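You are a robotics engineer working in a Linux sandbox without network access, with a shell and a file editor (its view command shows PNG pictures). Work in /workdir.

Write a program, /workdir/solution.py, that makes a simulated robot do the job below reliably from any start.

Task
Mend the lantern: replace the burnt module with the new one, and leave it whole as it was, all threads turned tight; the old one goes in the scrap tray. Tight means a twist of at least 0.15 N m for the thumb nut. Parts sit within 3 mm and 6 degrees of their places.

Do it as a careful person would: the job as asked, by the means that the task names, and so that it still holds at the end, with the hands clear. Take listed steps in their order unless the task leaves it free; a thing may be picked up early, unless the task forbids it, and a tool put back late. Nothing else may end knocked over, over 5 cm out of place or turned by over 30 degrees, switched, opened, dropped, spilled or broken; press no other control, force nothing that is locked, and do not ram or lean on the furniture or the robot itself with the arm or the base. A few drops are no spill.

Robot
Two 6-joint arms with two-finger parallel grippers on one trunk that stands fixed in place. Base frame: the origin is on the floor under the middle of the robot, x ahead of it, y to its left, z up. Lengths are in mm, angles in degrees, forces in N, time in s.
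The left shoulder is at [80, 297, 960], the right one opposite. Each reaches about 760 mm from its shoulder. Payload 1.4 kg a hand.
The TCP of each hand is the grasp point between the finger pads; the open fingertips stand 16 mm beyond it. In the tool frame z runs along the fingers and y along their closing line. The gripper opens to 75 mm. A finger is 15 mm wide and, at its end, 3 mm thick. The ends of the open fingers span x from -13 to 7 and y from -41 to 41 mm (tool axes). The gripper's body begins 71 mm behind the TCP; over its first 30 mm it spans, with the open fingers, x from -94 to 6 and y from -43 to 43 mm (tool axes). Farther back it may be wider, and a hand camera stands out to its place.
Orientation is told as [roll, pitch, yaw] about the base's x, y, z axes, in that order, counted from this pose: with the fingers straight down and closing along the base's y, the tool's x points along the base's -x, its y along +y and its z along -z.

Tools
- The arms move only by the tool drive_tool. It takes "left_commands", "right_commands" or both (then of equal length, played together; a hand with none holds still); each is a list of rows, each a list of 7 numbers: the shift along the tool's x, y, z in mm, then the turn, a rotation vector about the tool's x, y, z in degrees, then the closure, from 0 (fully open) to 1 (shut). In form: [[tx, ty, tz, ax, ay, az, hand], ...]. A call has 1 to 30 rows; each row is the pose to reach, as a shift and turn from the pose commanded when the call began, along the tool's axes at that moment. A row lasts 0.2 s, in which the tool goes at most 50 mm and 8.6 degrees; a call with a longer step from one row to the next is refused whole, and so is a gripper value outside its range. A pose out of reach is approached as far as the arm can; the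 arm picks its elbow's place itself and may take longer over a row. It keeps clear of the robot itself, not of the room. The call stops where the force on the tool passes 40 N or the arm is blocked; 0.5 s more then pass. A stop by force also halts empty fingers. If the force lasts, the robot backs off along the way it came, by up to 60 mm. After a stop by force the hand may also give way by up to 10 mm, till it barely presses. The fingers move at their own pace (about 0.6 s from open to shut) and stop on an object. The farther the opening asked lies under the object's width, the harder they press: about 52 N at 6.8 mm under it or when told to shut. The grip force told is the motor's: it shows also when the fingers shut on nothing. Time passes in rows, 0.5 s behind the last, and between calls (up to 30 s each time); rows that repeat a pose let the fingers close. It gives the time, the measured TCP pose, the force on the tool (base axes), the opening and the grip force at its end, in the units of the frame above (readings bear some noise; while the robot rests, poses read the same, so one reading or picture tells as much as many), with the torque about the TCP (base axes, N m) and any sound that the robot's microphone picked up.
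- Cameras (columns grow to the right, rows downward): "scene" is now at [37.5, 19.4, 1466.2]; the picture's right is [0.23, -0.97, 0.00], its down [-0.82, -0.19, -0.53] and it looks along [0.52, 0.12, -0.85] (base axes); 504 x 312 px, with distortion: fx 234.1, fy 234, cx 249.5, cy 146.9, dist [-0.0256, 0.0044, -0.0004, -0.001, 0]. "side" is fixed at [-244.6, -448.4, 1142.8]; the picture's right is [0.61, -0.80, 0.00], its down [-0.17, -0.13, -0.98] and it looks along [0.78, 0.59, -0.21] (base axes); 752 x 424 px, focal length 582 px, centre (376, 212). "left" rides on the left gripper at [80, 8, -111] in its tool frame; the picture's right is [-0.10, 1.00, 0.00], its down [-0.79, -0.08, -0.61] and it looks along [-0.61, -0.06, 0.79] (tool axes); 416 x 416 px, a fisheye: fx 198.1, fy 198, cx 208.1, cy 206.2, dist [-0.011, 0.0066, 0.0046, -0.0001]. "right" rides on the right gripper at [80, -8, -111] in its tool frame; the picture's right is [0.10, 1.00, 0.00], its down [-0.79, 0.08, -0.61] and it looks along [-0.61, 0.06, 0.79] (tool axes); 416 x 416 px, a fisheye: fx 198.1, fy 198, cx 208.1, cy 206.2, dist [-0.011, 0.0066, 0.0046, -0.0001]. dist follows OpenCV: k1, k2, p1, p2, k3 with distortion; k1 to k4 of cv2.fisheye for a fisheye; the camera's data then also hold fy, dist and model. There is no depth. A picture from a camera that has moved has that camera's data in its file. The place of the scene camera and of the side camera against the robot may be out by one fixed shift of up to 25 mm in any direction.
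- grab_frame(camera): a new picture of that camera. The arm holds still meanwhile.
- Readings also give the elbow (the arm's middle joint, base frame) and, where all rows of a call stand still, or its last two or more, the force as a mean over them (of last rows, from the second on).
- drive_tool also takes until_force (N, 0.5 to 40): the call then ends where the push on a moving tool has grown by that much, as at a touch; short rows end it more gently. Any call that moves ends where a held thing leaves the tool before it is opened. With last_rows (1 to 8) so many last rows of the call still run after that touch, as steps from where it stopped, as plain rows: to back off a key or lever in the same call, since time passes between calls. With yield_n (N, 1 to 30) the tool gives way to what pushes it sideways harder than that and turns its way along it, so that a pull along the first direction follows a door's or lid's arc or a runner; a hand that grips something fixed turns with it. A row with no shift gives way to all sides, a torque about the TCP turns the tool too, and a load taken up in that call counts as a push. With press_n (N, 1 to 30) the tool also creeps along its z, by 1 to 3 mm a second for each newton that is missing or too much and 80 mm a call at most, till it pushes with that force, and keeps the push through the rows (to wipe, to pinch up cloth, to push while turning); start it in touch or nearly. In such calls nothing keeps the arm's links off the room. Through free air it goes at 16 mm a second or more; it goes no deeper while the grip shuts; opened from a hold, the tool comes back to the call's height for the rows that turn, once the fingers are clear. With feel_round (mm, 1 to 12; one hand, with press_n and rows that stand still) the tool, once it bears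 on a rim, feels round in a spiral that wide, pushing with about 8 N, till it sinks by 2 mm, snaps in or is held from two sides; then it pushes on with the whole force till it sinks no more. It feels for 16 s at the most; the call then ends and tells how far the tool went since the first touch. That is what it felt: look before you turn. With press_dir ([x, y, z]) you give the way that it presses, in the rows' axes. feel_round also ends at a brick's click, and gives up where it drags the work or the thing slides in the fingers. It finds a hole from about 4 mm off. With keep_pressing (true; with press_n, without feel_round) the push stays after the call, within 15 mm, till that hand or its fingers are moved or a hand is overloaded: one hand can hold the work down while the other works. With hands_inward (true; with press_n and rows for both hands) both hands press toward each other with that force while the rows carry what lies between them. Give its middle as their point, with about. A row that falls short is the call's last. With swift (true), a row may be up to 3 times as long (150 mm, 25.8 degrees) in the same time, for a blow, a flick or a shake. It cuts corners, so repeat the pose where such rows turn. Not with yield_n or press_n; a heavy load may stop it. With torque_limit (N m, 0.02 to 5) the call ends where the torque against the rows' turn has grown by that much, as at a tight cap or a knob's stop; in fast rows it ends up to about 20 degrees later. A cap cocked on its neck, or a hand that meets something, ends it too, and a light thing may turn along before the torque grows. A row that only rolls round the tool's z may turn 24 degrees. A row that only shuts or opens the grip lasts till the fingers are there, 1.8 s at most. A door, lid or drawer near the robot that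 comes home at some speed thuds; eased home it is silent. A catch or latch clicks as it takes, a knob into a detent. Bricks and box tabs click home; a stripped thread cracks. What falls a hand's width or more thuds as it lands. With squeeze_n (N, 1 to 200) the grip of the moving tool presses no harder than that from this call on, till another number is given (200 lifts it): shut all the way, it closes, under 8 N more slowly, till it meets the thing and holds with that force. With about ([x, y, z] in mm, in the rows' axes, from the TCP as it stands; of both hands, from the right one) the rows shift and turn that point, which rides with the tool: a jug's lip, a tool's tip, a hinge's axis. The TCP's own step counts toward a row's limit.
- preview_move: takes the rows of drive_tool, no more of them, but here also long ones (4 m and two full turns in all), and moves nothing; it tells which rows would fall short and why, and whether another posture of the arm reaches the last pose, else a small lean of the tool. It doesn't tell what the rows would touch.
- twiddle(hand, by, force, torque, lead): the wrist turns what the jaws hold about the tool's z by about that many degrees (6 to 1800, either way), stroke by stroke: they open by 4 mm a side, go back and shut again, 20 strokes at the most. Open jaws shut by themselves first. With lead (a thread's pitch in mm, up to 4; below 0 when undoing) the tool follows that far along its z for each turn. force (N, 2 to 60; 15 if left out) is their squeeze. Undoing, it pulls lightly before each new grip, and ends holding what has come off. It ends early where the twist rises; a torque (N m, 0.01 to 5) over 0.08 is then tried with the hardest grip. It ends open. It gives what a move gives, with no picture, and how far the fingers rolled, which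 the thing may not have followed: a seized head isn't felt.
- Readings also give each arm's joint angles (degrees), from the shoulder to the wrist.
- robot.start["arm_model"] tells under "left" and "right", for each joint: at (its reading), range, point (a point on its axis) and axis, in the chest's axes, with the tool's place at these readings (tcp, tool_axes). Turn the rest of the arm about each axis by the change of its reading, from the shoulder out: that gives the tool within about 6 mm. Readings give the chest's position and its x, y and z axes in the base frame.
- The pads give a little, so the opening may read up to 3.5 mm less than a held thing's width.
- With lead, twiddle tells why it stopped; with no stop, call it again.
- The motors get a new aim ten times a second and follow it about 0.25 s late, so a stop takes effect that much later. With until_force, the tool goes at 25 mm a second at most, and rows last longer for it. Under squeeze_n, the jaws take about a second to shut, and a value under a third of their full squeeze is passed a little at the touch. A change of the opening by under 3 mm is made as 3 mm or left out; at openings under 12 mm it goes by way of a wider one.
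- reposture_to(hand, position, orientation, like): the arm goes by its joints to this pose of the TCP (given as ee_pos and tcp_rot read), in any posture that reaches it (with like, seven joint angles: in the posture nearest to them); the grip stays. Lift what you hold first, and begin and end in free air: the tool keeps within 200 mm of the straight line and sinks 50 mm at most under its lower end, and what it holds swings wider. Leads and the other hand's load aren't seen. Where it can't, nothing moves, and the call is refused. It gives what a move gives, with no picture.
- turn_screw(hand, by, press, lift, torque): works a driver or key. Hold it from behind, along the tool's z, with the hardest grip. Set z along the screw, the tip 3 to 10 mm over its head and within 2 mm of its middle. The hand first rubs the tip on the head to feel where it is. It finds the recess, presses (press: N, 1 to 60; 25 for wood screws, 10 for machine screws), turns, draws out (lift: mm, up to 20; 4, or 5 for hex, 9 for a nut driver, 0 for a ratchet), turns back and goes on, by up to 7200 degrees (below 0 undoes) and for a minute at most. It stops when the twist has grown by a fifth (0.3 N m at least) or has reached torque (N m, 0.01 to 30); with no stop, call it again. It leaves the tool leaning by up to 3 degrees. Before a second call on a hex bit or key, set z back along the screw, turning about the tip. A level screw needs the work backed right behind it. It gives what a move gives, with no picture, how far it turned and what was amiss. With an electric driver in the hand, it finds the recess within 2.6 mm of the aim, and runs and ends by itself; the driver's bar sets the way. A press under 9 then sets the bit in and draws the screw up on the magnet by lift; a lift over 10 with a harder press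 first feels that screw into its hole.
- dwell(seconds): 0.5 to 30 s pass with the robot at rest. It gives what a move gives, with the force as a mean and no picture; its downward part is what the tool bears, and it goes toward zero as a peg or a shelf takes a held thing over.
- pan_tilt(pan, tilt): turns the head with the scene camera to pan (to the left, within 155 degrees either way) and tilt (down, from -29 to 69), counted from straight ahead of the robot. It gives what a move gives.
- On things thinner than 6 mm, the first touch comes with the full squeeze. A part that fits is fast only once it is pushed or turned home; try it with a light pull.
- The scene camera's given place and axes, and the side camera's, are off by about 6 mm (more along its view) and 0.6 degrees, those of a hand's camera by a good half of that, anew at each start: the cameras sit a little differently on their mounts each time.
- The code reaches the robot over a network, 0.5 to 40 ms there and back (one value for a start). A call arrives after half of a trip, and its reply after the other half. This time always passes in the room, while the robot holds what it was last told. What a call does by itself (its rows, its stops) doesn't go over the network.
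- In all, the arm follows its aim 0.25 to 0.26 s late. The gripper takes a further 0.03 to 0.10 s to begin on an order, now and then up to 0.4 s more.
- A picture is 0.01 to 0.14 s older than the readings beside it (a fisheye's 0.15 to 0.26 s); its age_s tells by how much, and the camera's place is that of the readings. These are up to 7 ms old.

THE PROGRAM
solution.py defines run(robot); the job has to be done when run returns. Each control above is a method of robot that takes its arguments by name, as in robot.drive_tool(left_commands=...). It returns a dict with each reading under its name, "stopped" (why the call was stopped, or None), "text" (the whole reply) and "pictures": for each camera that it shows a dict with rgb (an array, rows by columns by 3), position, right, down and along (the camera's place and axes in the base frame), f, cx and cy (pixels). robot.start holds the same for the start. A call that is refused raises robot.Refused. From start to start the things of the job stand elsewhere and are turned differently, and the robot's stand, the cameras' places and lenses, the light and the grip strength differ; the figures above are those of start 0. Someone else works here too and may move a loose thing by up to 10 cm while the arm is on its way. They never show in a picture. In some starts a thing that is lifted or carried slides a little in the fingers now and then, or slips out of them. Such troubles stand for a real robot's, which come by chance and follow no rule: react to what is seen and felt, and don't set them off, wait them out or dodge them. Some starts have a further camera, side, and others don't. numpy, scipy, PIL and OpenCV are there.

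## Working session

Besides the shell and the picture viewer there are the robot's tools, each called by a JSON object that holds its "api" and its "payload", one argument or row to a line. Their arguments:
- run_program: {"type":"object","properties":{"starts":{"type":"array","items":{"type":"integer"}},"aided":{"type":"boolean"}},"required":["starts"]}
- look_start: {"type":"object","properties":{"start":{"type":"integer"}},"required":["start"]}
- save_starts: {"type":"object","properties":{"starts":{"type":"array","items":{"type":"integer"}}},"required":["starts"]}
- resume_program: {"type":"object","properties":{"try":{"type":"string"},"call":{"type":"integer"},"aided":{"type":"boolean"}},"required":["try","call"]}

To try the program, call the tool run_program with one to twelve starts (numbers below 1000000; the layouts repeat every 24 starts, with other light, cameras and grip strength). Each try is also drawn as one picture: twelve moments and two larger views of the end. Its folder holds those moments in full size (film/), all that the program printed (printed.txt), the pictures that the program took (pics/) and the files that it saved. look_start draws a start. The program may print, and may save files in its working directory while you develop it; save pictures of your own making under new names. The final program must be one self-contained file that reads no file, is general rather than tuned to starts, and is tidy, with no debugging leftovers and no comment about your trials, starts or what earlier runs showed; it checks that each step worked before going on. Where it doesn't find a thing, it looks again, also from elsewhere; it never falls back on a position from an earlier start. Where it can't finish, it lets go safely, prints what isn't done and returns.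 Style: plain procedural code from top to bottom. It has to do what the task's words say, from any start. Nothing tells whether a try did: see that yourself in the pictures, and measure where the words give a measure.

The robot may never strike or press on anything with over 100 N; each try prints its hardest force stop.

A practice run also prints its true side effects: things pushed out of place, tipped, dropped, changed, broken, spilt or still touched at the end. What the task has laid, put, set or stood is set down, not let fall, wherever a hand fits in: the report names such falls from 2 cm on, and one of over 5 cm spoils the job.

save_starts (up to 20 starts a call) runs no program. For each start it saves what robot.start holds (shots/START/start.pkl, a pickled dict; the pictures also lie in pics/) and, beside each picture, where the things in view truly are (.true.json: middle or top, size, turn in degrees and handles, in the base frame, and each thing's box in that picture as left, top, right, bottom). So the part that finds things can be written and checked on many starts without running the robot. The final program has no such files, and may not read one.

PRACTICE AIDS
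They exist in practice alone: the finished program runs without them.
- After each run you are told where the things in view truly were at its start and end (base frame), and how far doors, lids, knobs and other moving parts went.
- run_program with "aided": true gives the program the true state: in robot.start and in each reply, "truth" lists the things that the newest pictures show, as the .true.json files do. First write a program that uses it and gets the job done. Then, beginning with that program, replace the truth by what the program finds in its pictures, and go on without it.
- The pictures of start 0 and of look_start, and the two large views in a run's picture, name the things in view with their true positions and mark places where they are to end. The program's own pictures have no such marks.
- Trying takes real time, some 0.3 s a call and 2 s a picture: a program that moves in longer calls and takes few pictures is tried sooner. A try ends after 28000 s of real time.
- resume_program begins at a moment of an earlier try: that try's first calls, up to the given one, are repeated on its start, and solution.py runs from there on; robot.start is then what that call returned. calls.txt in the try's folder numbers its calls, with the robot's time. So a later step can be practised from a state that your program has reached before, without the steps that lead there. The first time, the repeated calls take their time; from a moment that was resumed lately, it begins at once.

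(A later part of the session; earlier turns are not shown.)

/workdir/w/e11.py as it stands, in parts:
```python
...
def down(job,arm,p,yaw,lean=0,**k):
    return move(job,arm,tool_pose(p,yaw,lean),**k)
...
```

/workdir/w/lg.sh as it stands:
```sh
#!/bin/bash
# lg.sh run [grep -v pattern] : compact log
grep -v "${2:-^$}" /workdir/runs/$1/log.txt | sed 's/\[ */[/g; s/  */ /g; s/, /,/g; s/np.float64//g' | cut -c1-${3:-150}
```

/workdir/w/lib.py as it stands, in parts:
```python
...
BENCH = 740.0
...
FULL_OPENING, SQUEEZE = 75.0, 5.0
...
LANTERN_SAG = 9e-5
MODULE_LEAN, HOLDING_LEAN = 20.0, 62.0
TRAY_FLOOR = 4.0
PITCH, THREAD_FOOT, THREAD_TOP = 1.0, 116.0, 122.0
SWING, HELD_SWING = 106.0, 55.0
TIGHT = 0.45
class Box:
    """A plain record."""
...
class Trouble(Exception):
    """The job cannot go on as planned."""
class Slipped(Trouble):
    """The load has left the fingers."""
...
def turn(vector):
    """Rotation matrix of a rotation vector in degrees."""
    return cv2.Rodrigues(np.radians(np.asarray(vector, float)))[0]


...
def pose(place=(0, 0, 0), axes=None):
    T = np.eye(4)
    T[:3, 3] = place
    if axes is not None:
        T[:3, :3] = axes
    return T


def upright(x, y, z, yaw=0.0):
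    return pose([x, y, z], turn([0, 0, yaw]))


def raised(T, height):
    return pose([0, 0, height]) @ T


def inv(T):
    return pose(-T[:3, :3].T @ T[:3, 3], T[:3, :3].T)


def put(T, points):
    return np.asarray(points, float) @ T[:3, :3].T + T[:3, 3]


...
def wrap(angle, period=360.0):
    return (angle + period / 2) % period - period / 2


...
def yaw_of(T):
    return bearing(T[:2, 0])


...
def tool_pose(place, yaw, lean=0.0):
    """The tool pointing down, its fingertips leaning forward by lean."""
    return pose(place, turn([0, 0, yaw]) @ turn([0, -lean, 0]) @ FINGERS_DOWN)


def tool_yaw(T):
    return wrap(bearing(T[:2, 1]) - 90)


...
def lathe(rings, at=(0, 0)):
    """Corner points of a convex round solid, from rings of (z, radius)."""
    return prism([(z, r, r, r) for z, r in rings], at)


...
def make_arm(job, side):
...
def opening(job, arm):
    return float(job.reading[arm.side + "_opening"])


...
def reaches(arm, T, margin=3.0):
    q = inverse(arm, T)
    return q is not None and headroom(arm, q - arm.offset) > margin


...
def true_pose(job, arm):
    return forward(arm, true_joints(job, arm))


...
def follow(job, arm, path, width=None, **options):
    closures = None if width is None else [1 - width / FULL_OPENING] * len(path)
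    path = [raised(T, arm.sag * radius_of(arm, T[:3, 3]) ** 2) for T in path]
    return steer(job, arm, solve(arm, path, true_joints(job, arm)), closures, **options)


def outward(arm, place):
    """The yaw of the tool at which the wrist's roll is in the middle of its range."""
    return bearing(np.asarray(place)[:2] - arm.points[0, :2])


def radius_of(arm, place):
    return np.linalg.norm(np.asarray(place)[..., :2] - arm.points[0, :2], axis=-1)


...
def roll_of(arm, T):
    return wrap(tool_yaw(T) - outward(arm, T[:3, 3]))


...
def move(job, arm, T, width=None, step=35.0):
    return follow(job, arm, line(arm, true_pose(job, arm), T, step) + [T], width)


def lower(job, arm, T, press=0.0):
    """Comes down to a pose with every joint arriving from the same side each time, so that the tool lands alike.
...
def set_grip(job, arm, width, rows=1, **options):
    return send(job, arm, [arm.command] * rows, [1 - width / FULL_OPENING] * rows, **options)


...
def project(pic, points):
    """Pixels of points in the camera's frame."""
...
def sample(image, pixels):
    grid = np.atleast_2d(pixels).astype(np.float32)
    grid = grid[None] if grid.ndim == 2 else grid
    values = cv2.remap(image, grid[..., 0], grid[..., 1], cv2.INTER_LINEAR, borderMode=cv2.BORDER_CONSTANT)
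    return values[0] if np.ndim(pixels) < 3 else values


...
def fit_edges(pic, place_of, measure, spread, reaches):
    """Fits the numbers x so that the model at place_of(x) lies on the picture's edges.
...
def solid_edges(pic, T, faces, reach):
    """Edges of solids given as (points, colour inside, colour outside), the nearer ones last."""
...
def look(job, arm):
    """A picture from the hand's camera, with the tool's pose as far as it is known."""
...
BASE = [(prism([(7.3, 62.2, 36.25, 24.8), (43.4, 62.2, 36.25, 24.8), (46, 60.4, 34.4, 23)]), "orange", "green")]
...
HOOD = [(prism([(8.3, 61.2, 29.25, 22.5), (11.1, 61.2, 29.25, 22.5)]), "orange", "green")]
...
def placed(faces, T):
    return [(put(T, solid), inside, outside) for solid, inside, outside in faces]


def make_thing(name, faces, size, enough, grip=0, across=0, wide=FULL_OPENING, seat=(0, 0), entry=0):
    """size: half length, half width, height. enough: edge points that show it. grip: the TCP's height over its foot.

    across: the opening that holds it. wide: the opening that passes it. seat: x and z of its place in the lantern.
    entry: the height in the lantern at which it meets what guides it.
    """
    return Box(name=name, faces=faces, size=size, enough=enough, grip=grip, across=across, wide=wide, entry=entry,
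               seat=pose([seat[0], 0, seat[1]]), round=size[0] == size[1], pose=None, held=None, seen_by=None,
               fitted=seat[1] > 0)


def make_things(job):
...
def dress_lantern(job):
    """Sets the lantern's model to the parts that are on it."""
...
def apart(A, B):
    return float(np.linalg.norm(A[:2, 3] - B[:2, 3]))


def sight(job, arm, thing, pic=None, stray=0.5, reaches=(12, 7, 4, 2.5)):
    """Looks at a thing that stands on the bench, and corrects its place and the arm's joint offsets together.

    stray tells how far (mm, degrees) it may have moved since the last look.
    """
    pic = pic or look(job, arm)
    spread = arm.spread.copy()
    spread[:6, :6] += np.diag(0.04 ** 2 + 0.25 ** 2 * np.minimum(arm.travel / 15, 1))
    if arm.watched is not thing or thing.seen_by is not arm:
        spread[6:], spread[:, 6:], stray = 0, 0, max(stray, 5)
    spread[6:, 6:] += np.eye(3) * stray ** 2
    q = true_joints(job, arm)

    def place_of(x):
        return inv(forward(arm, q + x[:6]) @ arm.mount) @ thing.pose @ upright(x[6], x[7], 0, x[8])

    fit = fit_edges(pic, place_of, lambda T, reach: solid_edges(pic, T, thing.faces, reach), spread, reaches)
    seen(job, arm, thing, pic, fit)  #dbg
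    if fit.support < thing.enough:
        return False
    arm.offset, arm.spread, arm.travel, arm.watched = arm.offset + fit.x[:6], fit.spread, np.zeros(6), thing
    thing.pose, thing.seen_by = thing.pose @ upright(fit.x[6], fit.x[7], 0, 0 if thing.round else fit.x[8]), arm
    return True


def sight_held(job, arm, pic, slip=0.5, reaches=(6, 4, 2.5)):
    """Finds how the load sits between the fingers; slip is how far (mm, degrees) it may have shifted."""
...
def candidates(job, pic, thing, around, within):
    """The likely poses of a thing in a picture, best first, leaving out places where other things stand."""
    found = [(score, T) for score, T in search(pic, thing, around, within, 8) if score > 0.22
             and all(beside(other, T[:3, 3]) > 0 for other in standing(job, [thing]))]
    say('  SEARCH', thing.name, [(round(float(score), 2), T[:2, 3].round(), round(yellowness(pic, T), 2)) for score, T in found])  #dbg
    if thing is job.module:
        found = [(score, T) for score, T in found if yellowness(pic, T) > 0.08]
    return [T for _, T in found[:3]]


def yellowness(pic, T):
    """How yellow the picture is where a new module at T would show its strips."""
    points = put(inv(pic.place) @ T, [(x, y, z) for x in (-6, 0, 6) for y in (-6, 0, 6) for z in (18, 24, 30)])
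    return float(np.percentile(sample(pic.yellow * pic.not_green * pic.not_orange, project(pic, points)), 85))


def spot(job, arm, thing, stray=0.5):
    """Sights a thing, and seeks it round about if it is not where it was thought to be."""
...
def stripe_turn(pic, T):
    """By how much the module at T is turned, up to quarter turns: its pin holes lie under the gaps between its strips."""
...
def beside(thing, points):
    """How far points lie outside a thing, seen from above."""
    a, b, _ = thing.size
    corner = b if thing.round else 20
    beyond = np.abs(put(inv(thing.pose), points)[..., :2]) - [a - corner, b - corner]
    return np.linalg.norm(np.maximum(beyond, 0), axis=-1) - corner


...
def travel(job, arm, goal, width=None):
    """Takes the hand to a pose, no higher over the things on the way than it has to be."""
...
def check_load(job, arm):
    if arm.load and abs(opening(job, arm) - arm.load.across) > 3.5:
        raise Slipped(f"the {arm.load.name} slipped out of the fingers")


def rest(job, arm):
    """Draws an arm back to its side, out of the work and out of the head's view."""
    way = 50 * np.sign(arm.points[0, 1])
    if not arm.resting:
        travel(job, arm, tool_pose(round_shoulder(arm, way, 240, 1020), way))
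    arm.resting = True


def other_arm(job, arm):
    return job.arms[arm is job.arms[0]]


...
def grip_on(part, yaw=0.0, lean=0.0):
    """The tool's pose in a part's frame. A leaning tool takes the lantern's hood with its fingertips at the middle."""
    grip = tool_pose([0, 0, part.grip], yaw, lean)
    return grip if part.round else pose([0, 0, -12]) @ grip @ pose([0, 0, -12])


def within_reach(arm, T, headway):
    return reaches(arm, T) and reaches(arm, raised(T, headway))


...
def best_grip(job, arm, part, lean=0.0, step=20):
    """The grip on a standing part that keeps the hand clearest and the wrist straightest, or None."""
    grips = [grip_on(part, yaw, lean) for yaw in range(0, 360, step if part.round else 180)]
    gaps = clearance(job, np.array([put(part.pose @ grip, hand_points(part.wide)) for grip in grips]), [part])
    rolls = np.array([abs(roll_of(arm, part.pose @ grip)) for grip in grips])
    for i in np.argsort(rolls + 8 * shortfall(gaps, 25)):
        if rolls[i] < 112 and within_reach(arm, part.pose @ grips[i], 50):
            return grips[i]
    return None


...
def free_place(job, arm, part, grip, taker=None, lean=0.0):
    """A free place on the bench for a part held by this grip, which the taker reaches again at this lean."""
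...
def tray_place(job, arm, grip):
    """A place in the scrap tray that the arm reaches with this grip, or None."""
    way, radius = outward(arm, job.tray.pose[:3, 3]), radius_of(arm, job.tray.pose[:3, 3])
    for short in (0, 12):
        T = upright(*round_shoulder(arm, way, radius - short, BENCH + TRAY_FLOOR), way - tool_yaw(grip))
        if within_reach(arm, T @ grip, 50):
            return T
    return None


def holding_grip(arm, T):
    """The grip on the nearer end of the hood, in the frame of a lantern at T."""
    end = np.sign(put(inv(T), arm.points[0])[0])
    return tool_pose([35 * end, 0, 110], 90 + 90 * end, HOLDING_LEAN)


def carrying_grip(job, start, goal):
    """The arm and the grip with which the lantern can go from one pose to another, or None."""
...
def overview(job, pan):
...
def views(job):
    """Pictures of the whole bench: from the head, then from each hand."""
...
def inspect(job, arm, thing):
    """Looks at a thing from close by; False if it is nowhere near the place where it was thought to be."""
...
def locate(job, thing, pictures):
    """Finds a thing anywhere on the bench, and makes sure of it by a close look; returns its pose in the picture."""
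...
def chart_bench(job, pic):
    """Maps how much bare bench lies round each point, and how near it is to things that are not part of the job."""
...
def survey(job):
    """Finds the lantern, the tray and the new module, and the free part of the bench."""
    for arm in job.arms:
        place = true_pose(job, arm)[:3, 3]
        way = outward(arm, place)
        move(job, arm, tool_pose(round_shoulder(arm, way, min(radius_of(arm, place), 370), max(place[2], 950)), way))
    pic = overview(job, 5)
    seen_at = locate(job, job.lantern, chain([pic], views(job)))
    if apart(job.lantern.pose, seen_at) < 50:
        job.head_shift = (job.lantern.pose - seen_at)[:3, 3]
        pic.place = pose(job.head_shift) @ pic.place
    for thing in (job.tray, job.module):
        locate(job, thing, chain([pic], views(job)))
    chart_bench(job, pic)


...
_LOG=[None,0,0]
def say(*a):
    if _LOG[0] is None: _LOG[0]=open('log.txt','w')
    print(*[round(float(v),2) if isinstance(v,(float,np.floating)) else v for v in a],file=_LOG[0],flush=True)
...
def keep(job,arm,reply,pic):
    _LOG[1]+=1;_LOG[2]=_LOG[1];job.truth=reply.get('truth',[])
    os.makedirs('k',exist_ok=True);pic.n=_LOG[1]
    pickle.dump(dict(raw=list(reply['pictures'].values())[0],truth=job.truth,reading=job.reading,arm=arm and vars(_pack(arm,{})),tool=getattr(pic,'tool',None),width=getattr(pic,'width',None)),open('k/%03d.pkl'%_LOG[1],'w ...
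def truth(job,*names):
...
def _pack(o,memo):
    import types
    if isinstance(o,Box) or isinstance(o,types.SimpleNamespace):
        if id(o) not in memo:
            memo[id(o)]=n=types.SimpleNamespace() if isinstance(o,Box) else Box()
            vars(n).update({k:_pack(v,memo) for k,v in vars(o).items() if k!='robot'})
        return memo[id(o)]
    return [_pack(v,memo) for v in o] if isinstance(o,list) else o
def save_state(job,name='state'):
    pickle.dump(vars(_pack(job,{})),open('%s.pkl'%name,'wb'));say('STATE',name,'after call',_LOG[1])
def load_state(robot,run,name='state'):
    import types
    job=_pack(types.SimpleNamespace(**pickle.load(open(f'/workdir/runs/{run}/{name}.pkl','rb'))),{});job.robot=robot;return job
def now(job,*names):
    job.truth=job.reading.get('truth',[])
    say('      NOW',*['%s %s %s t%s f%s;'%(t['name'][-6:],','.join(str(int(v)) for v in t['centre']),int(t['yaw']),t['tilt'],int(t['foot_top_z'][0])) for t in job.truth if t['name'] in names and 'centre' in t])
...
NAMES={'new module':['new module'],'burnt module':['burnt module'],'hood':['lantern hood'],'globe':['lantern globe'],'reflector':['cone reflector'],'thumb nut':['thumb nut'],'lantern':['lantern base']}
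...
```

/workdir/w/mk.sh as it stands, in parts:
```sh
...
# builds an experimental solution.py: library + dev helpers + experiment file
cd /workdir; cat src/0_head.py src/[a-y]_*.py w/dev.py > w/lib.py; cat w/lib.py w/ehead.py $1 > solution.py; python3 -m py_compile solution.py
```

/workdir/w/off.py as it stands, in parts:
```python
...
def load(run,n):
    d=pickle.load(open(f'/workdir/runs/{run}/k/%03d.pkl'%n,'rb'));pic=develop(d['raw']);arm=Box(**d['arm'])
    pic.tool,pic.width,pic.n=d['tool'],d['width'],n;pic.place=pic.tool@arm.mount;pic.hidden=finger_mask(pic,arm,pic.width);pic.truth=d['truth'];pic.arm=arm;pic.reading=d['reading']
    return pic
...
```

```bash
cd /workdir; for n in 7 8 16; do echo "--- e$n"; sed -n '/^def run/,$p' w/e$n.py | cut -c1-200; done; echo; grep -n "def install" -A22 w/e16.py | cut -c1-200; w/lg.sh 027_start0 'SEE\|HELD' 140 | sed -n '1,14p'
```

```text
--- e7
def run(robot):
    job=load_state(robot,'012_start0','hood');arm=job.arm;L=job.L;_LOG[1]=128
    y=yaw_of(L.pose)
    down(job,arm,put(L.pose,[0,0,100]),y,step=10);sight(job,arm,L,FACES[:1]);rel(job,arm)
    set_grip(job,arm,53,3);look(job,arm);now(job,'lantern globe','lantern base')
    rise(job,arm,115,step=4);look(job,arm);now(job,'lantern globe','lantern base')
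    rise(job,arm,190,step=15);look(job,arm);now(job,'lantern globe','lantern base')
    park(job,arm,(400,90),54,75,'lantern globe',-20)
    save_state(job,'globe')
    down(job,arm,put(L.pose,[0,0,150]),y+80);sight(job,arm,L,FACES[:1],(3,3))
    down(job,arm,put(L.pose,[0,0,150]),y);sight(job,arm,L,FACES[:1]);y=yaw_of(L.pose)
    down(job,arm,put(L.pose,[0,0,110]),y,step=15);sight(job,arm,L,FACES[:1]);rel(job,arm)
    down(job,arm,put(L.pose,[0,0,160]),y,step=25)
    down(job,arm,put(L.pose,[0,0,160]),y+70)
    down(job,arm,put(L.pose,[0,0,150]),y+70,lean=30);look(job,arm)
    down(job,arm,put(L.pose,[-15,-40,100]),y+70,lean=35);look(job,arm)
    down(job,arm,put(L.pose,[0,0,160]),y+70)
    save_state(job,'view')
    job.robot.grab_frame(camera='side')
--- e8
def run(robot):
    job=load_state(robot,'013_start0','globe');arm=job.arm;L=job.L;_LOG[1]=145
    y=yaw_of(L.pose)
    down(job,arm,put(L.pose,[0,0,150]),y);sight(job,arm,L,FACES[:1],(3,3));y=yaw_of(L.pose)
    down(job,arm,put(L.pose,[0,0,75]),y,step=15,width=62);sight(job,arm,L,FACES[:1]);rel(job,arm)
    N=('cone reflector','lantern base','burnt module')
    set_grip(job,arm,40,3);look(job,arm);now(job,*N)
    rise(job,arm,85,step=3);look(job,arm);now(job,*N)
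    rise(job,arm,115,step=6);look(job,arm);now(job,*N)
    rise(job,arm,180,step=20);look(job,arm);now(job,*N)
    park(job,arm,(340,150),12+2,62,'cone reflector',-20)
    save_state(job,'refl')
    down(job,arm,put(L.pose,[0,0,160]),y+85,width=75);sight(job,arm,L,FACES[:1],(3,3))
    down(job,arm,put(L.pose,[0,-30,160]),y+85,lean=25);look(job,arm)
    down(job,arm,put(L.pose,[0,0,160]),y);sight(job,arm,L,FACES[:1]);y=yaw_of(L.pose)
    down(job,arm,put(L.pose,[0,0,85]),y,step=15,width=40);sight(job,arm,L,FACES[:1]);rel(job,arm)
    save_state(job,'overmod')
    set_grip(job,arm,6,3);look(job,arm);now(job,*N)
    for z in (88,92,100,130):
        rise(job,arm,z,step=3 if z<110 else 10,learn=False);look(job,arm);now(job,*N)
    save_state(job,'mod')
--- e16
def run(robot):
    job=load_state(robot,'022_start0','lobe');_LOG[1]=286;arm=job.arm;L=job.lantern;arm.trim=np.zeros(6);part=job.hood;part.entry=121.5
    take(job,arm,part,0)
    travel(job,arm,load_at(job,arm,140,0));watch(job,arm,3,.5)
    for off in [(0,0,0),(0,0,0),(-.8,0,0),(.8,0,0),(0,.8,0),(0,-.8,0),(0,0,0)]:
        say('TRY',off);say('RESULT',fit_in(job,arm,0,5,off))
    let_go(job,arm,part.wide);part.fitted=True;dress_lantern(job);now(job,*NAMES[part.name])
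    rise(job,arm,40);sight(job,arm,job.lantern);now(job,*NAMES[part.name])
    save_state(job,'hood')
    part=job.nuts[1];take(job,arm,part,0)
    yaw=yaw_of(part.pose);part.seat[2,3]=122
    travel(job,arm,load_at(job,arm,140,yaw));watch(job,arm,3,.5)
    for off in [(0,0,0),(0,0,0),(-.8,0,0),(.8,0,0),(0,.8,0),(0,-.8,0),(0,0,0)]:
        say('TRY',off);say('RESULT',fit_in(job,arm,yaw,4,off))
    save_state(job,'nut')

 . 366 t 473.6 12 l [467.5 206.7 880.6] -118.7 F [3.8,0.6,0.6] [-0.19,-0.05,0.07] o 21.6 30.5 
 REL base [431.0,231.0] -31.0 0 hood [844.0,875.0] 0 nuts [([472.0,207.0],25.0,861.0)]
 . 367 t 477.2 14 l [465.6 206.1 878.7] 93.1 F [-1.7,0.0,-0.5] [-0.02,0.02,-0.02] o 43.5 0.0 
 NUT z [0.04 0.02 0.24] 40.51
 . 369 t 482.8 15 l [466.9 204.7 877.5] -119.3 F [4.1,-1.2,0.9] [0.06,0.12,0.07] o 22.4 30.2 
 REL base [432.0,231.0] -31.0 0 hood [844.0,875.0] 0 nuts [([472.0,206.0],168.0,861.0)]
 . 370 t 486.1 14 l [468.2 202.1 879.2] 93.0 F [3.0,-0.6,-0.2] [0.01,0.06,-0.03] o 44.5 0.1 
 NUT z [0.06 0.02 0.25] 38.85
 . 372 t 491.7 15 l [468.6 207.5 877.2] -118.5 F [3.5,0.6,0.0] [-0.03,0.02,0.06] o 22.9 30.4 
 REL base [432.0,230.0] -31.0 0 hood [844.0,875.0] 0 nuts [([472.0,206.0],-44.0,860.0)]
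 . 373 t 495.0 14 l [467.9 201.8 878.2] 92.7 F [5.5,-0.1,-1.0] [-0.06,0.02,-0.07] o 43.8 0.0 
 NUT z [0.06 0.02 0.2 ] 39.52
 . 375 t 500.2 15 l [468.7 206.3 876.9] -118.8 F [4.7,0.0,-0.1] [-0.08,0.17,0.01] o 21.6 26.8 
 REL base [433.0,230.0] -32.0 0 hood [844.0,875.0] 0 nuts [([472.0,205.0],114.0,860.0)]
```

```bash
cd /workdir; python3 - <<'E'
s=open('src/0_head.py').read()
s=s.replace('''PITCH, THREAD_FOOT, THREAD_TOP = 1.0, 116.0, 122.0
''','''HEADWAY, OVER_RODS = 60.0, 146.0
PITCH, THREAD_FOOT, THREAD_TOP, THREAD_TURNS = 1.0, 116.0, 122.0, 6.6
''')
open('src/0_head.py','w').write(s)

s=open('src/d_see.py').read()
s=s.replace('''    thing.pose, thing.seen_by = thing.pose @ upright(fit.x[6], fit.x[7], 0, 0 if thing.round else fit.x[8]), arm
''','''    turned = stripe_turn(pic, fit.T) + fit.x[8] if thing is job.module else 0 if thing.round else fit.x[8]
    thing.pose, thing.seen_by = thing.pose @ upright(fit.x[6], fit.x[7], 0, turned), arm
''')
s=s.replace("yellowness(pic, T) > 0.08]","yellowness(pic, T) > 0.05]")
s=s.replace('''               fitted=seat[1] > 0)''','''               fitted=seat[1] > 0, undone=0.0, tight=True)''')
open('src/d_see.py','w').write(s)

s=open('src/e_plan.py').read()
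s=s.replace('''def within_reach(arm, T, headway):
    return reaches(arm, T) and reaches(arm, raised(T, headway))''','''def within_reach(arm, T, headway=HEADWAY):
    return reaches(arm, T) and reaches(arm, raised(T, headway))''')
s=s.replace("part.pose @ grips[i], 50)","part.pose @ grips[i])").replace("within_reach(arm, T @ grip, 50)","within_reach(arm, T @ grip)")
s=s.replace('''    for thing in (job.tray, job.module):
        locate(job, thing, chain([pic], views(job)))
    chart_bench(job, pic)
''','''    for thing in (job.tray, job.module):
        locate(job, thing, chain([pic], views(job)))
    chart_bench(job, overview(job, 5))
''')
open('src/e_plan.py','w').write(s)
E
cat > src/f_handle.py <<'E'
# ---------------------------------------------------------------- taking and setting down

def miss_of(job, arm, goal):
    return apart(true_pose(job, arm), goal)


def moved(A, B):
    return apart(A, B) > 20 or abs(wrap(yaw_of(A) - yaw_of(B))) > 10


def close_on(job, arm, part, place):
    """Shuts the fingers on a part that stands at a place; False if they do not find it there."""
    set_grip(job, arm, part.across - (SQUEEZE if part is not job.lantern else 2 * SQUEEZE), 3)
    if abs(opening(job, arm) - part.across) > 3.5:
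        return False
    part.held, arm.load = inv(true_pose(job, arm)) @ place, part
    part.held[1, 3], part.fitted = 0, False
    dress_lantern(job)
    return True


def let_go(job, arm, width):
    set_grip(job, arm, width, 3)
    if arm.load:
        arm.load.held, arm.load, arm.sag = None, None, 0.0


def rise(job, arm, height, step=20):
    move(job, arm, raised(true_pose(job, arm), height), step=step)
    check_load(job, arm)


def rise_to(job, arm, height, step=20):
    rise(job, arm, max(BENCH + height - true_pose(job, arm)[2, 3], 0), step)


def reach_for(job, arm, guide, grip, over):
    """Lowers the open fingers round a part, steered by the sight of the guide; grip is the tool's pose in its frame."""
    for height, tolerance in ((over, 3.0), (0, 1.5)):
        for _ in range(3):
            before = guide.pose
            lower(job, arm, raised(guide.pose @ grip, height))
            if not sight(job, arm, guide) or moved(before, guide.pose):
                return False
            if miss_of(job, arm, guide.pose @ grip) < tolerance:
                break
    return miss_of(job, arm, guide.pose @ grip) < 4


def in_sight(job, arm, thing, stray=3):
    """Looks at a thing again and finds it anew if need be; False if it is no longer where it was."""
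    before = thing.pose
    if spot(job, arm, thing, stray):
        return not moved(before, thing.pose)
    if arm.load:
        raise Trouble(f"the {thing.name} is out of sight")
    locate(job, thing, views(job))
    return False


def grasp(job, arm, part, grip, guide=None):
    """Takes hold of a part on the bench, or on its guide, the lantern; False if the grip has to be chosen anew."""
    seat, guide = (part.seat, guide) if guide else (np.eye(4), part)
    over = part.size[2] + 24 - part.grip
    rest(job, other_arm(job, arm))
    travel(job, arm, raised(guide.pose @ grip, max(over, guide.size[2] - grip[2, 3]) + 27), part.wide)
    if in_sight(job, arm, guide):
        if reach_for(job, arm, guide, seat @ grip, over) and close_on(job, arm, part, guide.pose @ seat):
            return True
        let_go(job, arm, part.wide)
        rise_to(job, arm, guide.size[2] + 27)
    return False


def lift(job, arm, height):
    """Lifts the load gently till its foot is at this height, and looks how it sits in the fingers."""
    rise(job, arm, 12, 4)
    rise_to(job, arm, height + arm.load.grip, 15)
    if not sight_held(job, arm, look(job, arm), 1.5):
        raise Slipped(f"the {arm.load.name} is not seen between the fingers")


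def pick_up(job, arm, part, lean=0.0, step=20):
    """Takes a part from the bench; False if this arm does not reach it."""
    for _ in range(6):
        grip = best_grip(job, arm, part, lean, step)
        if grip is None:
            return False
        if grasp(job, arm, part, grip):
            lift(job, arm, 20)
            return True
    raise Trouble(f"the {part.name} could not be picked up")


def set_down(job, arm, T):
    """Stands the load at T, lets go and lifts the hand clear."""
    part = arm.load
    travel(job, arm, raised(T @ inv(part.held), 14))
    move(job, arm, raised(T @ inv(part.held), -3 - arm.sag * radius_of(arm, T[:3, 3]) ** 2), step=5)
    check_load(job, arm)
    place = true_pose(job, arm) @ part.held
    part.pose, part.seen_by = upright(*place[:2, 3], T[2, 3], yaw_of(place)), None
    let_go(job, arm, part.wide)
    rise_to(job, arm, part.size[2] + 40)


def park(job, arm, taker=None, lean=0.0):
    """Stands the load on a free part of the bench, within the taker's reach at this lean."""
    part = arm.load
    set_down(job, arm, free_place(job, arm, part, inv(part.held), taker, lean))
    in_sight(job, arm, part)


def fetch(job, part, lean=0.0, step=20):
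    """Gets a part into the worker's hand, by way of a nearer place if it stands too far off."""
    for _ in range(3):
        if pick_up(job, job.worker, part, lean, step):
            return
        for arm, slant in bearers(job):
            if pick_up(job, arm, part, slant):
                park(job, arm, job.worker, lean)
                break
    raise Trouble(f"the {part.name} is out of reach")


def bearers(job):
    return [(arm, lean) for lean in (0, 20, 30, 40) for arm in (job.worker, job.helper)]


def carry_lantern(job, choose_place):
    """Carries the lantern by its hood, just clear of the bench."""
    for _ in range(5):
        goal = choose_place(job)
        way = carrying_grip(job, job.lantern.pose, goal)
        if way and grasp(job, way[0], job.lantern, way[1]):
            job.home = job.lantern.pose if job.home is None else job.home
            way[0].sag = LANTERN_SAG
            rise(job, way[0], 14, 5)
            set_down(job, way[0], goal)
            in_sight(job, way[0], job.lantern)
            if apart(job.lantern.pose, goal) < 25 and abs(wrap(yaw_of(job.lantern.pose) - yaw_of(goal))) < 10:
                return
    raise Trouble("the lantern could not be moved")


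# ---------------------------------------------------------------- taking out and putting in

def handiest(job, grips):
    """Of some poses of the tool in the lantern's frame, the index of the one that rolls the wrist least."""
    return int(np.argmin([abs(roll_of(job.worker, job.lantern.pose @ grip)) for grip in grips]))


def take_out(job, part, lean=0.0):
    """Lifts a part out of the lantern, with the fingers clear of the rods."""
    for _ in range(4):
        grips = [grip_on(part, yaw, lean) for yaw in (0, 180)]
        if grasp(job, job.worker, part, grips[handiest(job, grips)], job.lantern):
            return lift(job, job.worker, OVER_RODS)
    raise Trouble(f"the {part.name} could not be taken out")


def watch(job, arm, stray=0.5, slip=0.2):
    """The pose of the load in the lantern's frame, from one picture of both."""
    check_load(job, arm)
    pic = look(job, arm)
    sight_held(job, arm, pic, slip)
    if not sight(job, arm, job.lantern, pic, stray) and not spot(job, arm, job.lantern, 10):
        raise Trouble("the lantern is out of sight")
    T = inv(job.lantern.pose) @ true_pose(job, arm) @ arm.load.held
    say('     PART in L', T[:3, 3].round(2), 'yaw', yaw_of(T), 'tilt', T[:2, 2] * 57.3); now(job, *NAMES[arm.load.name])  #dbg
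    return T


def load_at(job, arm, height, yaw, aim=(0, 0, 0)):
    """The tool's pose with the load at a height over its place in the lantern."""
    return job.lantern.pose @ upright(arm.load.seat[0, 3] + aim[0], aim[1], height, yaw + aim[2]) @ inv(arm.load.held)


def wiggle(job, arm, T, radius, twist):
    """Circles round a pose, turning to and fro."""
    phases = np.radians(np.arange(1, 17) * 45.0)
    sizes = np.minimum(np.arange(1, 17) / 6, 1)
    path = [pose(T[:3, 3] + size * radius * np.array([np.cos(phase), np.sin(phase), 0]),
                 turn([0, 0, size * twist * np.sin(2 * phase)]) @ T[:3, :3]) for phase, size in zip(phases, sizes)]
    follow(job, arm, path + [T, T])


def fit_in(job, arm, yaw, dips):
    """Lowers the load into its place, correcting by sight after each miss; True once it is down."""
    part, aim = arm.load, np.zeros(3)
    home = part.seat[2, 3]
    lower(job, arm, load_at(job, arm, part.entry + 6, yaw))
    watch(job, arm)
    for dip in dips:
        jitter = (dip > 1) * min(0.3 * dip, 1.5) * np.array([np.cos(2.4 * dip), np.sin(2.4 * dip), 0])
        lower(job, arm, load_at(job, arm, part.entry + 1, yaw, aim + jitter), 5)
        T = watch(job, arm)
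        if T[2, 3] < part.entry - 2.5:
            move(job, arm, load_at(job, arm, home - 2, yaw, aim + jitter), step=4)
            T = watch(job, arm)
            if T[2, 3] > home + 2 and part not in job.nuts:
                say('WIGGLE')  #dbg
                wiggle(job, arm, load_at(job, arm, T[2, 3] - 6, yaw), 3, 2)
                T = watch(job, arm)
            if T[2, 3] < home + 2 or part in job.nuts:
                return True
        aim = np.clip(aim + 0.7 * (jitter - [*(T - part.seat)[:2, 3], wrap(yaw_of(T) - yaw)]), -3, 3)
    return False


def put_in(job, yaws):
    """Brings the load to its place in the lantern, trying these turns of it one after the other."""
    arm = job.worker
    travel(job, arm, load_at(job, arm, OVER_RODS, yaws[0]))
    watch(job, arm, 3, 1.5)
    for dips in (range(3), range(3, 7), range(7, 12), range(12, 18)):
        for yaw in yaws:
            move(job, arm, load_at(job, arm, min(arm.load.entry + 25, OVER_RODS), yaw), step=15)
            watch(job, arm, 1, 1)
            if fit_in(job, arm, yaw, dips):
                return
            rise(job, arm, 15, 8)
    raise Trouble(f"the {arm.load.name} did not go in")


def leave_fitted(job):
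    part = job.worker.load
    let_go(job, job.worker, part.wide)
    part.fitted = True
    dress_lantern(job)


def refit(job, part):
    """Fits a part from the bench. The module's pins go in at every second one of the gaps between its strips."""
    keyed = part is job.module
    fetch(job, part, MODULE_LEAN if keyed else 0, 90 if keyed else 180)
    grip, yaws = inv(part.held), []
    for yaw in (0, 90) if keyed else (0,):
        grips = [upright(0, 0, 0, yaw + half) @ grip for half in (0, 180)]
        as_it_was = not keyed and abs(roll_of(job.worker, job.lantern.pose @ grips[0])) < 112
        yaws.append(yaw + (0 if as_it_was else 180 * handiest(job, grips)))
    put_in(job, yaws)
    leave_fitted(job)
    rise_to(job, job.worker, 165)
    in_sight(job, job.worker, job.lantern)


def scrap(job):
    """Stands the burnt module in the tray, by way of a place on the bench if the tray is beyond this grip's reach."""
    part = job.burnt
    for _ in range(6):
        arm = next((arm for arm in job.arms if arm.load), None)
        place = arm and tray_place(job, arm, inv(part.held))
        if place is not None:
            travel(job, arm, raised(place @ inv(part.held), 45))
            if in_sight(job, arm, job.tray, 5) and tray_place(job, arm, inv(part.held)) is not None:
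                set_down(job, arm, tray_place(job, arm, inv(part.held)))
                if in_tray(job, arm):
                    return
                locate(job, part, views(job))
            continue
        ways = [(taker, lean) for taker, lean in bearers(job) if tray_place(job, taker, grip_on(part, 0, lean)) is not None]
        if not ways:
            break
        if arm:
            park(job, arm, *ways[0])
        if not pick_up(job, ways[0][0], part, ways[0][1]):
            fetch(job, part)
    raise Trouble("the burnt module could not be put into the tray")


def in_tray(job, arm):
    """Whether the hand's camera shows something on the tray's red floor where the burnt module was stood."""
    pic = look(job, arm)
    disc = put(inv(pic.place) @ job.burnt.pose, lathe([(11, 12)]))
    say('  INTRAY', beside(job.tray, job.burnt.pose[:3, 3]), sample(pic.red, project(pic, disc)).mean())  #dbg
    job.scrapped = beside(job.tray, job.burnt.pose[:3, 3]) < -10 and sample(pic.red, project(pic, disc)).mean() < 0.6
    return job.scrapped


E
cat > src/g_nuts.py <<'E'
# ---------------------------------------------------------------- the thumb nuts
# A roll is the tool's turn from the middle of the wrist's range; a growing roll undoes a nut.

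def nut_grip(job, nut, roll, lift=0.0):
    place = put(job.lantern.pose @ nut.seat, [0, 0, nut.grip + lift])
    return tool_pose(place, outward(job.worker, place) + roll)


def straddle(job, nut, roll):
    """Brings the open fingers down round a nut on its rod."""
    arm = job.worker
    for _ in range(4):
        travel(job, arm, nut_grip(job, nut, roll, 35), nut.wide)
        if in_sight(job, arm, job.lantern, 5):
            if reach_for(job, arm, job.lantern, inv(job.lantern.pose) @ nut_grip(job, nut, roll), 20):
                return
            rise(job, arm, 20)
    raise Trouble("a thumb nut could not be reached")


def swing(job, nut, start, end, width, pace, **options):
    """Sets the fingers and then rolls the wrist about the nut, by pace degrees a row; False if that was cut short."""
    count, rate = int(abs(end - start) / pace) + 1, (width < nut.across) * PITCH / 360
    rolls = [start] * 3 + list(np.linspace(start, end, count + 1)[1:]) + [end]
    path = [nut_grip(job, nut, roll, rate * (roll - start)) for roll in rolls]
    return follow(job, job.worker, path, width, swift=pace > 8, **options)


def turn_nut(job, nut, start, end, squeeze=SQUEEZE, pace=20.0, **options):
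    """One stroke with the fingers shut on the nut; False if it was cut short."""
    whole = swing(job, nut, start, end, nut.across - squeeze, pace, **options)
    if abs(opening(job, job.worker) - nut.across) > 4:
        raise Trouble("a thumb nut is not between the fingers")
    nut.undone += (roll_of(job.worker, true_pose(job, job.worker)) - start) / 360
    nut.seat[2, 3] = np.clip(THREAD_FOOT + PITCH * nut.undone, THREAD_FOOT, THREAD_TOP)
    dress_lantern(job)
    nowrel(job)  #dbg
    return whole


def swing_back(job, nut, roll):
    """Opens and rolls back for the next stroke; returns how far the lantern has turned meanwhile."""
    before = yaw_of(job.lantern.pose)
    if not spot_after(job, nut, roll):
        rise(job, job.worker, 35)
        straddle(job, nut, roll)
    return wrap(yaw_of(job.lantern.pose) - before)


def spot_after(job, nut, roll):
    arm = job.worker
    swing(job, nut, roll_of(arm, true_pose(job, arm)), roll, nut.wide, 20.0)
    return sight(job, arm, job.lantern, stray=2) and miss_of(job, arm, nut_grip(job, nut, roll)) < 7


def hold_lantern(job):
    """The helper grips the nearer end of the hood, so that the lantern cannot turn along with a nut."""
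    arm, lantern = job.helper, job.lantern
    known, grip = lantern.pose, holding_grip(arm, lantern.pose)
    end = np.sign(grip[0, 3])
    for out, up, go in ((90, 50, travel), (55, 0, move)):
        go(job, arm, lantern.pose @ pose([out * end, 0, up]) @ grip, FULL_OPENING)
        if not spot(job, arm, lantern, 3):
            raise Trouble("the lantern is out of sight")
    job.holding = move(job, arm, lantern.pose @ grip, step=15)
    set_grip(job, arm, lantern.across - 7, 3)
    lantern.pose, lantern.seen_by = known, None
    if not job.holding or abs(opening(job, arm) - lantern.across) > 4:
        raise Trouble("the lantern could not be held")


def release_lantern(job):
    arm = job.helper
    set_grip(job, arm, FULL_OPENING, 3)
    hand = true_pose(job, arm)
    move(job, arm, pose(-70 * hand[:3, 2] * [1, 1, 0.2]) @ hand, step=15)
    job.holding = False
    rest(job, arm)


def far_nut(job):
    return max(job.nuts, key=lambda nut: radius_of(job.helper, put(job.lantern.pose, nut.seat[:3, 3])))


def loosen(job, nut):
    straddle(job, nut, -HELD_SWING)
    for stroke in range(2):
        if stroke:
            swing_back(job, nut, -HELD_SWING)
        turn_nut(job, nut, -HELD_SWING, HELD_SWING, 12, 8.0)
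        nut.tight = False


def twist(job):
    """The torque with which the worker turns the nut home."""
    return job.reading[job.worker.side + "_wrist_torque"][2]


def tighten(job, nut):
    """Turns a nut slowly till the twist rises, and then on in small steps till it is well over the one asked for."""
    arm = job.worker
    straddle(job, nut, HELD_SWING)
    for _ in range(24):
        if not turn_nut(job, nut, HELD_SWING, -HELD_SWING, 12, 3.0, torque_limit=0.3):
            roll = roll_of(arm, true_pose(job, arm))
            for step in range(3, 13, 3):
                follow(job, arm, [nut_grip(job, nut, roll - step)] * 3)
                if twist(job) > TIGHT and roll - roll_of(arm, true_pose(job, arm)) < step:
                    nut.tight = True
                    return
        swing_back(job, nut, HELD_SWING)
    raise Trouble("a thumb nut did not come tight")


def turn_held(job, work):
    """Works on the nut at the far end while the helper holds the near one."""
    nut = far_nut(job)
    travel(job, job.worker, nut_grip(job, nut, 0, 50), nut.wide)
    hold_lantern(job)
    work(job, nut)
    set_grip(job, job.worker, nut.wide, 3)
    rise(job, job.worker, 40)
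    release_lantern(job)


def height_over_lantern(job, arm):
    """The TCP's height in the lantern's frame, even if the lantern is tipped or lifted."""
    pic = look(job, arm)
    start = inv(pic.place) @ job.lantern.pose
    fit = fit_edges(pic, lambda x: start @ pose(x[:3], turn(x[3:])),
                    lambda T, reach: solid_edges(pic, T, BASE + placed(HOOD, job.hood.seat), reach),
                    np.diag([5, 5, 8, 3, 4, 3]) ** 2.0, (14, 9, 6, 4, 2.5))
    say('  FREE?', fit.x, fit.support, inv(arm.mount @ fit.T)[2, 3])  #dbg
    return inv(arm.mount @ fit.T)[2, 3] if fit.support > job.lantern.enough else 0


def unscrew(job, nut):
    """Spins a loosened nut off its rod, and makes sure that the lantern stays behind."""
    arm = job.worker
    straddle(job, nut, -SWING)
    while nut.undone < 2 * THREAD_TURNS:
        turn_nut(job, nut, -SWING, SWING)
        if nut.undone > THREAD_TURNS + 0.3:
            close_on(job, arm, nut, job.lantern.pose @ nut.seat)
            rise(job, arm, 13, 3)
            if height_over_lantern(job, arm) > THREAD_TOP + nut.grip + 6:
                nut.undone = THREAD_TURNS
                return lift(job, arm, OVER_RODS)
            move(job, arm, nut_grip(job, nut, SWING), step=3)
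            leave_fitted(job)
        swing_back(job, nut, -SWING)
    raise Trouble("a thumb nut did not come off")


def screw_on(job, nut):
    """Sets a nut on its rod and spins it down till it is about a turn from tight."""
    arm = job.worker
    fetch(job, nut)
    put_in(job, [tool_yaw(inv(job.lantern.pose) @ nut_grip(job, nut, SWING)) - tool_yaw(inv(nut.held))])
    arm.load, nut.held, nut.fitted = None, None, True
    while nut.undone > 1.5:
        turn_nut(job, nut, SWING, -SWING)
        if swing_back(job, nut, SWING) < -12:
            break
    rise(job, arm, 35)


E
cat > src/h_main.py <<'E'
# ---------------------------------------------------------------- the job

def turned_round(job):
    return job.bench_place @ upright(0, 0, 0, 180 * (abs(wrap(yaw_of(job.lantern.pose) - yaw_of(job.bench_place))) < 90))


def bring_near(job):
    carry_lantern(job, work_place)
    job.bench_place = job.lantern.pose
    known = job.lantern.pose
    inspect(job, job.helper, job.lantern)
    rest(job, job.helper)
    job.lantern.pose, job.lantern.seen_by = known, None


def turn_round(job):
    goal = turned_round(job)
    carry_lantern(job, lambda job: goal)


def put_back(job):
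    carry_lantern(job, lambda job: job.home)


def remove(job, part):
    if part.fitted:
        unscrew(job, part) if part in job.nuts else take_out(job, part)
    if job.worker.load:
        park(job, job.worker)


def discard(job):
    if job.burnt.fitted:
        take_out(job, job.burnt, MODULE_LEAN)
    scrap(job)


def persist(job, step, *arguments):
    step(job, *arguments)


def mend(job):
    persist(job, survey)
    persist(job, bring_near)
    persist(job, turn_held, loosen)
    persist(job, turn_round)
    persist(job, turn_held, loosen)
    for part in (*job.nuts, job.hood, job.globe, job.reflector):
        persist(job, remove, part)
    persist(job, discard)
    for part in (job.module, job.reflector, job.globe, job.hood):
        persist(job, refit, part)
    for nut in job.nuts:
        persist(job, screw_on, nut)
    persist(job, turn_held, tighten)
    persist(job, turn_round)
    persist(job, turn_held, tighten)
    persist(job, put_back)
    for arm in job.arms:
        rest(job, arm)


def begin(robot):
    job = Box(robot=robot, reading=robot.start, head_shift=np.zeros(3), home=None, holding=False, scrapped=False)
    job.arms = [make_arm(job, side) for side in ("left", "right")]
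    make_things(job)
    return job


E
cat > w/full.py <<'E'
import traceback
_persist=persist;_ST=[0]
def persist(job,step,*a):
    _ST[0]+=1
    if _ST[0]<=SKIP: return
    if _ST[0]>UNTIL: raise KeyboardInterrupt
    say('STEP',_ST[0],step.__name__,[getattr(x,'name',getattr(x,'__name__','')) for x in a],'t',job.reading.get('t'))
    _persist(job,step,*a);nowall(job);save_state(job,'s%d'%_ST[0])
def run(robot):
    if RESUME:
        job=load_state(robot,RESUME,'s%d'%SKIP);_LOG[1]=CALL;job.reading=dict(job.reading,**{k:v for k,v in robot.start.items() if k!='pictures'})
    else: job=begin(robot)
    try: mend(job);say('DONE',job.reading['t']);print('done')
    except KeyboardInterrupt: say('UNTIL')
    except Exception as e: say('FAIL',traceback.format_exc());print('FAIL step',_ST[0],repr(e)[:150])
E
cat >> w/dev.py <<'E'
def nowrel(job):
    T={}
    for t in job.reading.get('truth',[]):
        if 'centre' in t: T.setdefault(t['name'],[]).append(t)
    if 'lantern base' not in T: return
    b=T['lantern base'][0];h=T.get('lantern hood',[b])[0]
    say('   REL base',b['centre'][:2],b['yaw'],b['tilt'],'hood',h['foot_top_z'],h['tilt'],'nuts',[(n['centre'][:2],wrap(n['yaw']-b['yaw']),n['foot_top_z'][0]) for n in T.get('thumb nut',[]) if n['foot_top_z'][0]>800])
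def nowall(job): now(job,*sum(NAMES.values(),[]),'scrap tray')
E
python3 - <<'E'
s=open('/workdir/w/dev.py').read()
s=s.replace("def save_state(job,name='state'):\n    pickle.dump(vars(_pack(job,{}))","def save_state(job,name='state'):\n    pickle.dump(vars(_pack(job,{}))")
s=s.replace("    return [_pack(v,memo) for v in o] if isinstance(o,list) else o","    return [_pack(v,memo) for v in o] if isinstance(o,list) else {k:v for k,v in o.items() if k!='pictures'} if isinstance(o,dict) else o")
s=s.replace("arm=arm and vars(_pack(arm,{}))","arm=arm and vars(_pack(arm,{})),things={t.name+str(i):(t.pose,t.held,t.fitted) for i,t in enumerate(job.things)},place=pic.place").replace("reading=job.reading,arm=arm","reading=_pack(job.reading,{}),arm=arm")
open('/workdir/w/dev.py','w').write(s)
E
cat > w/mf.sh <<'E'
#!/bin/bash
# mf.sh until [resume_run skip] : builds the staged development program
cd /workdir; cat src/0_head.py src/[a-y]_*.py w/dev.py > w/lib.py
CALL=0; [ -n "$2" ] && CALL=$(grep "^STATE s$3 " runs/$2/log.txt | awk '{print $NF}')
(cat w/lib.py; echo "UNTIL,RESUME,SKIP,CALL=${1:-99},'$2',${3:-0},$CALL"; cat w/full.py) > solution.py; python3 -m py_compile solution.py; echo call $CALL
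E
chmod +x w/mf.sh; w/mf.sh 2; python3 -m pyflakes solution.py 2>&1 | head
```

```text
call 0
python3.13: No module named pyflakes
```

```bash
cd /workdir; python3 - <<'E'
s=open('src/f_handle.py').read()
s=s.replace('''    over = part.size[2] + 24 - part.grip
    rest(job''','''    grip, over = seat @ grip, part.size[2] + 24 - part.grip
    rest(job''').replace("reach_for(job, arm, guide, seat @ grip, over)","reach_for(job, arm, guide, grip, over)")
open('src/f_handle.py','w').write(s)
E
w/mf.sh 99
```

```text
call 0
```

{"api": "run_program", "payload": {
  "starts": [0],
  "aided": true
}}

```text
start 0: the program ran to its end; ended at 142 s after 99 calls; force stops 0; side effects: ln hood is still touched; picture: runs/034_start0/film.png
truly, at the start (base frame, mm): lantern base middle [429.0, 232.0, 804.0], turned -31.0 degrees; new module middle [556.0, 151.0, 760.0], turned 125.0 degrees; cone reflector middle [429.0, 232.0, 811.0], turned -31.0 degrees; lantern globe middle [429.0, 232.0, 818.0], turned -31.0 degrees; lantern hood middle [429.0, 232.0, 860.0], turned -31.0 degrees; thumb nut middle [389.0, 256.0, 863.0], turned -31.0 degrees; thumb nut middle [469.0, 207.0, 863.0], turned -31.0 degrees; burnt module middle [429.0, 232.0, 812.0], turned -31.0 degrees; scrap tray top [544.0, 12.0, 744.0], turned -176.0 degrees; scrap tray middle [544.0, 12.0, 753.0], turned -176.0 degrees
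truly, at the end (base frame, mm): lantern base middle [374.0, 166.0, 805.0], turned -116.0 degrees; new module middle [556.0, 151.0, 760.0], turned 125.0 degrees; cone reflector middle [374.0, 166.0, 812.0], turned -116.0 degrees; lantern globe middle [374.0, 166.0, 818.0], turned -116.0 degrees; lantern hood middle [373.0, 166.0, 860.0], turned -116.0 degrees; thumb nut middle [394.0, 209.0, 864.0], turned -116.0 degrees; thumb nut middle [353.0, 124.0, 864.0], turned -116.0 degrees; burnt module middle [374.0, 166.0, 813.0], turned -116.0 degrees; scrap tray top [544.0, 12.0, 744.0], turned -176.0 degrees; scrap tray middle [544.0, 12.0, 753.0], turned -176.0 degrees; leaflet middle [779.0, 130.0, 873.0], turned -105.0 degrees
FAIL step 3 Trouble('a thumb nut could not be reached')
```

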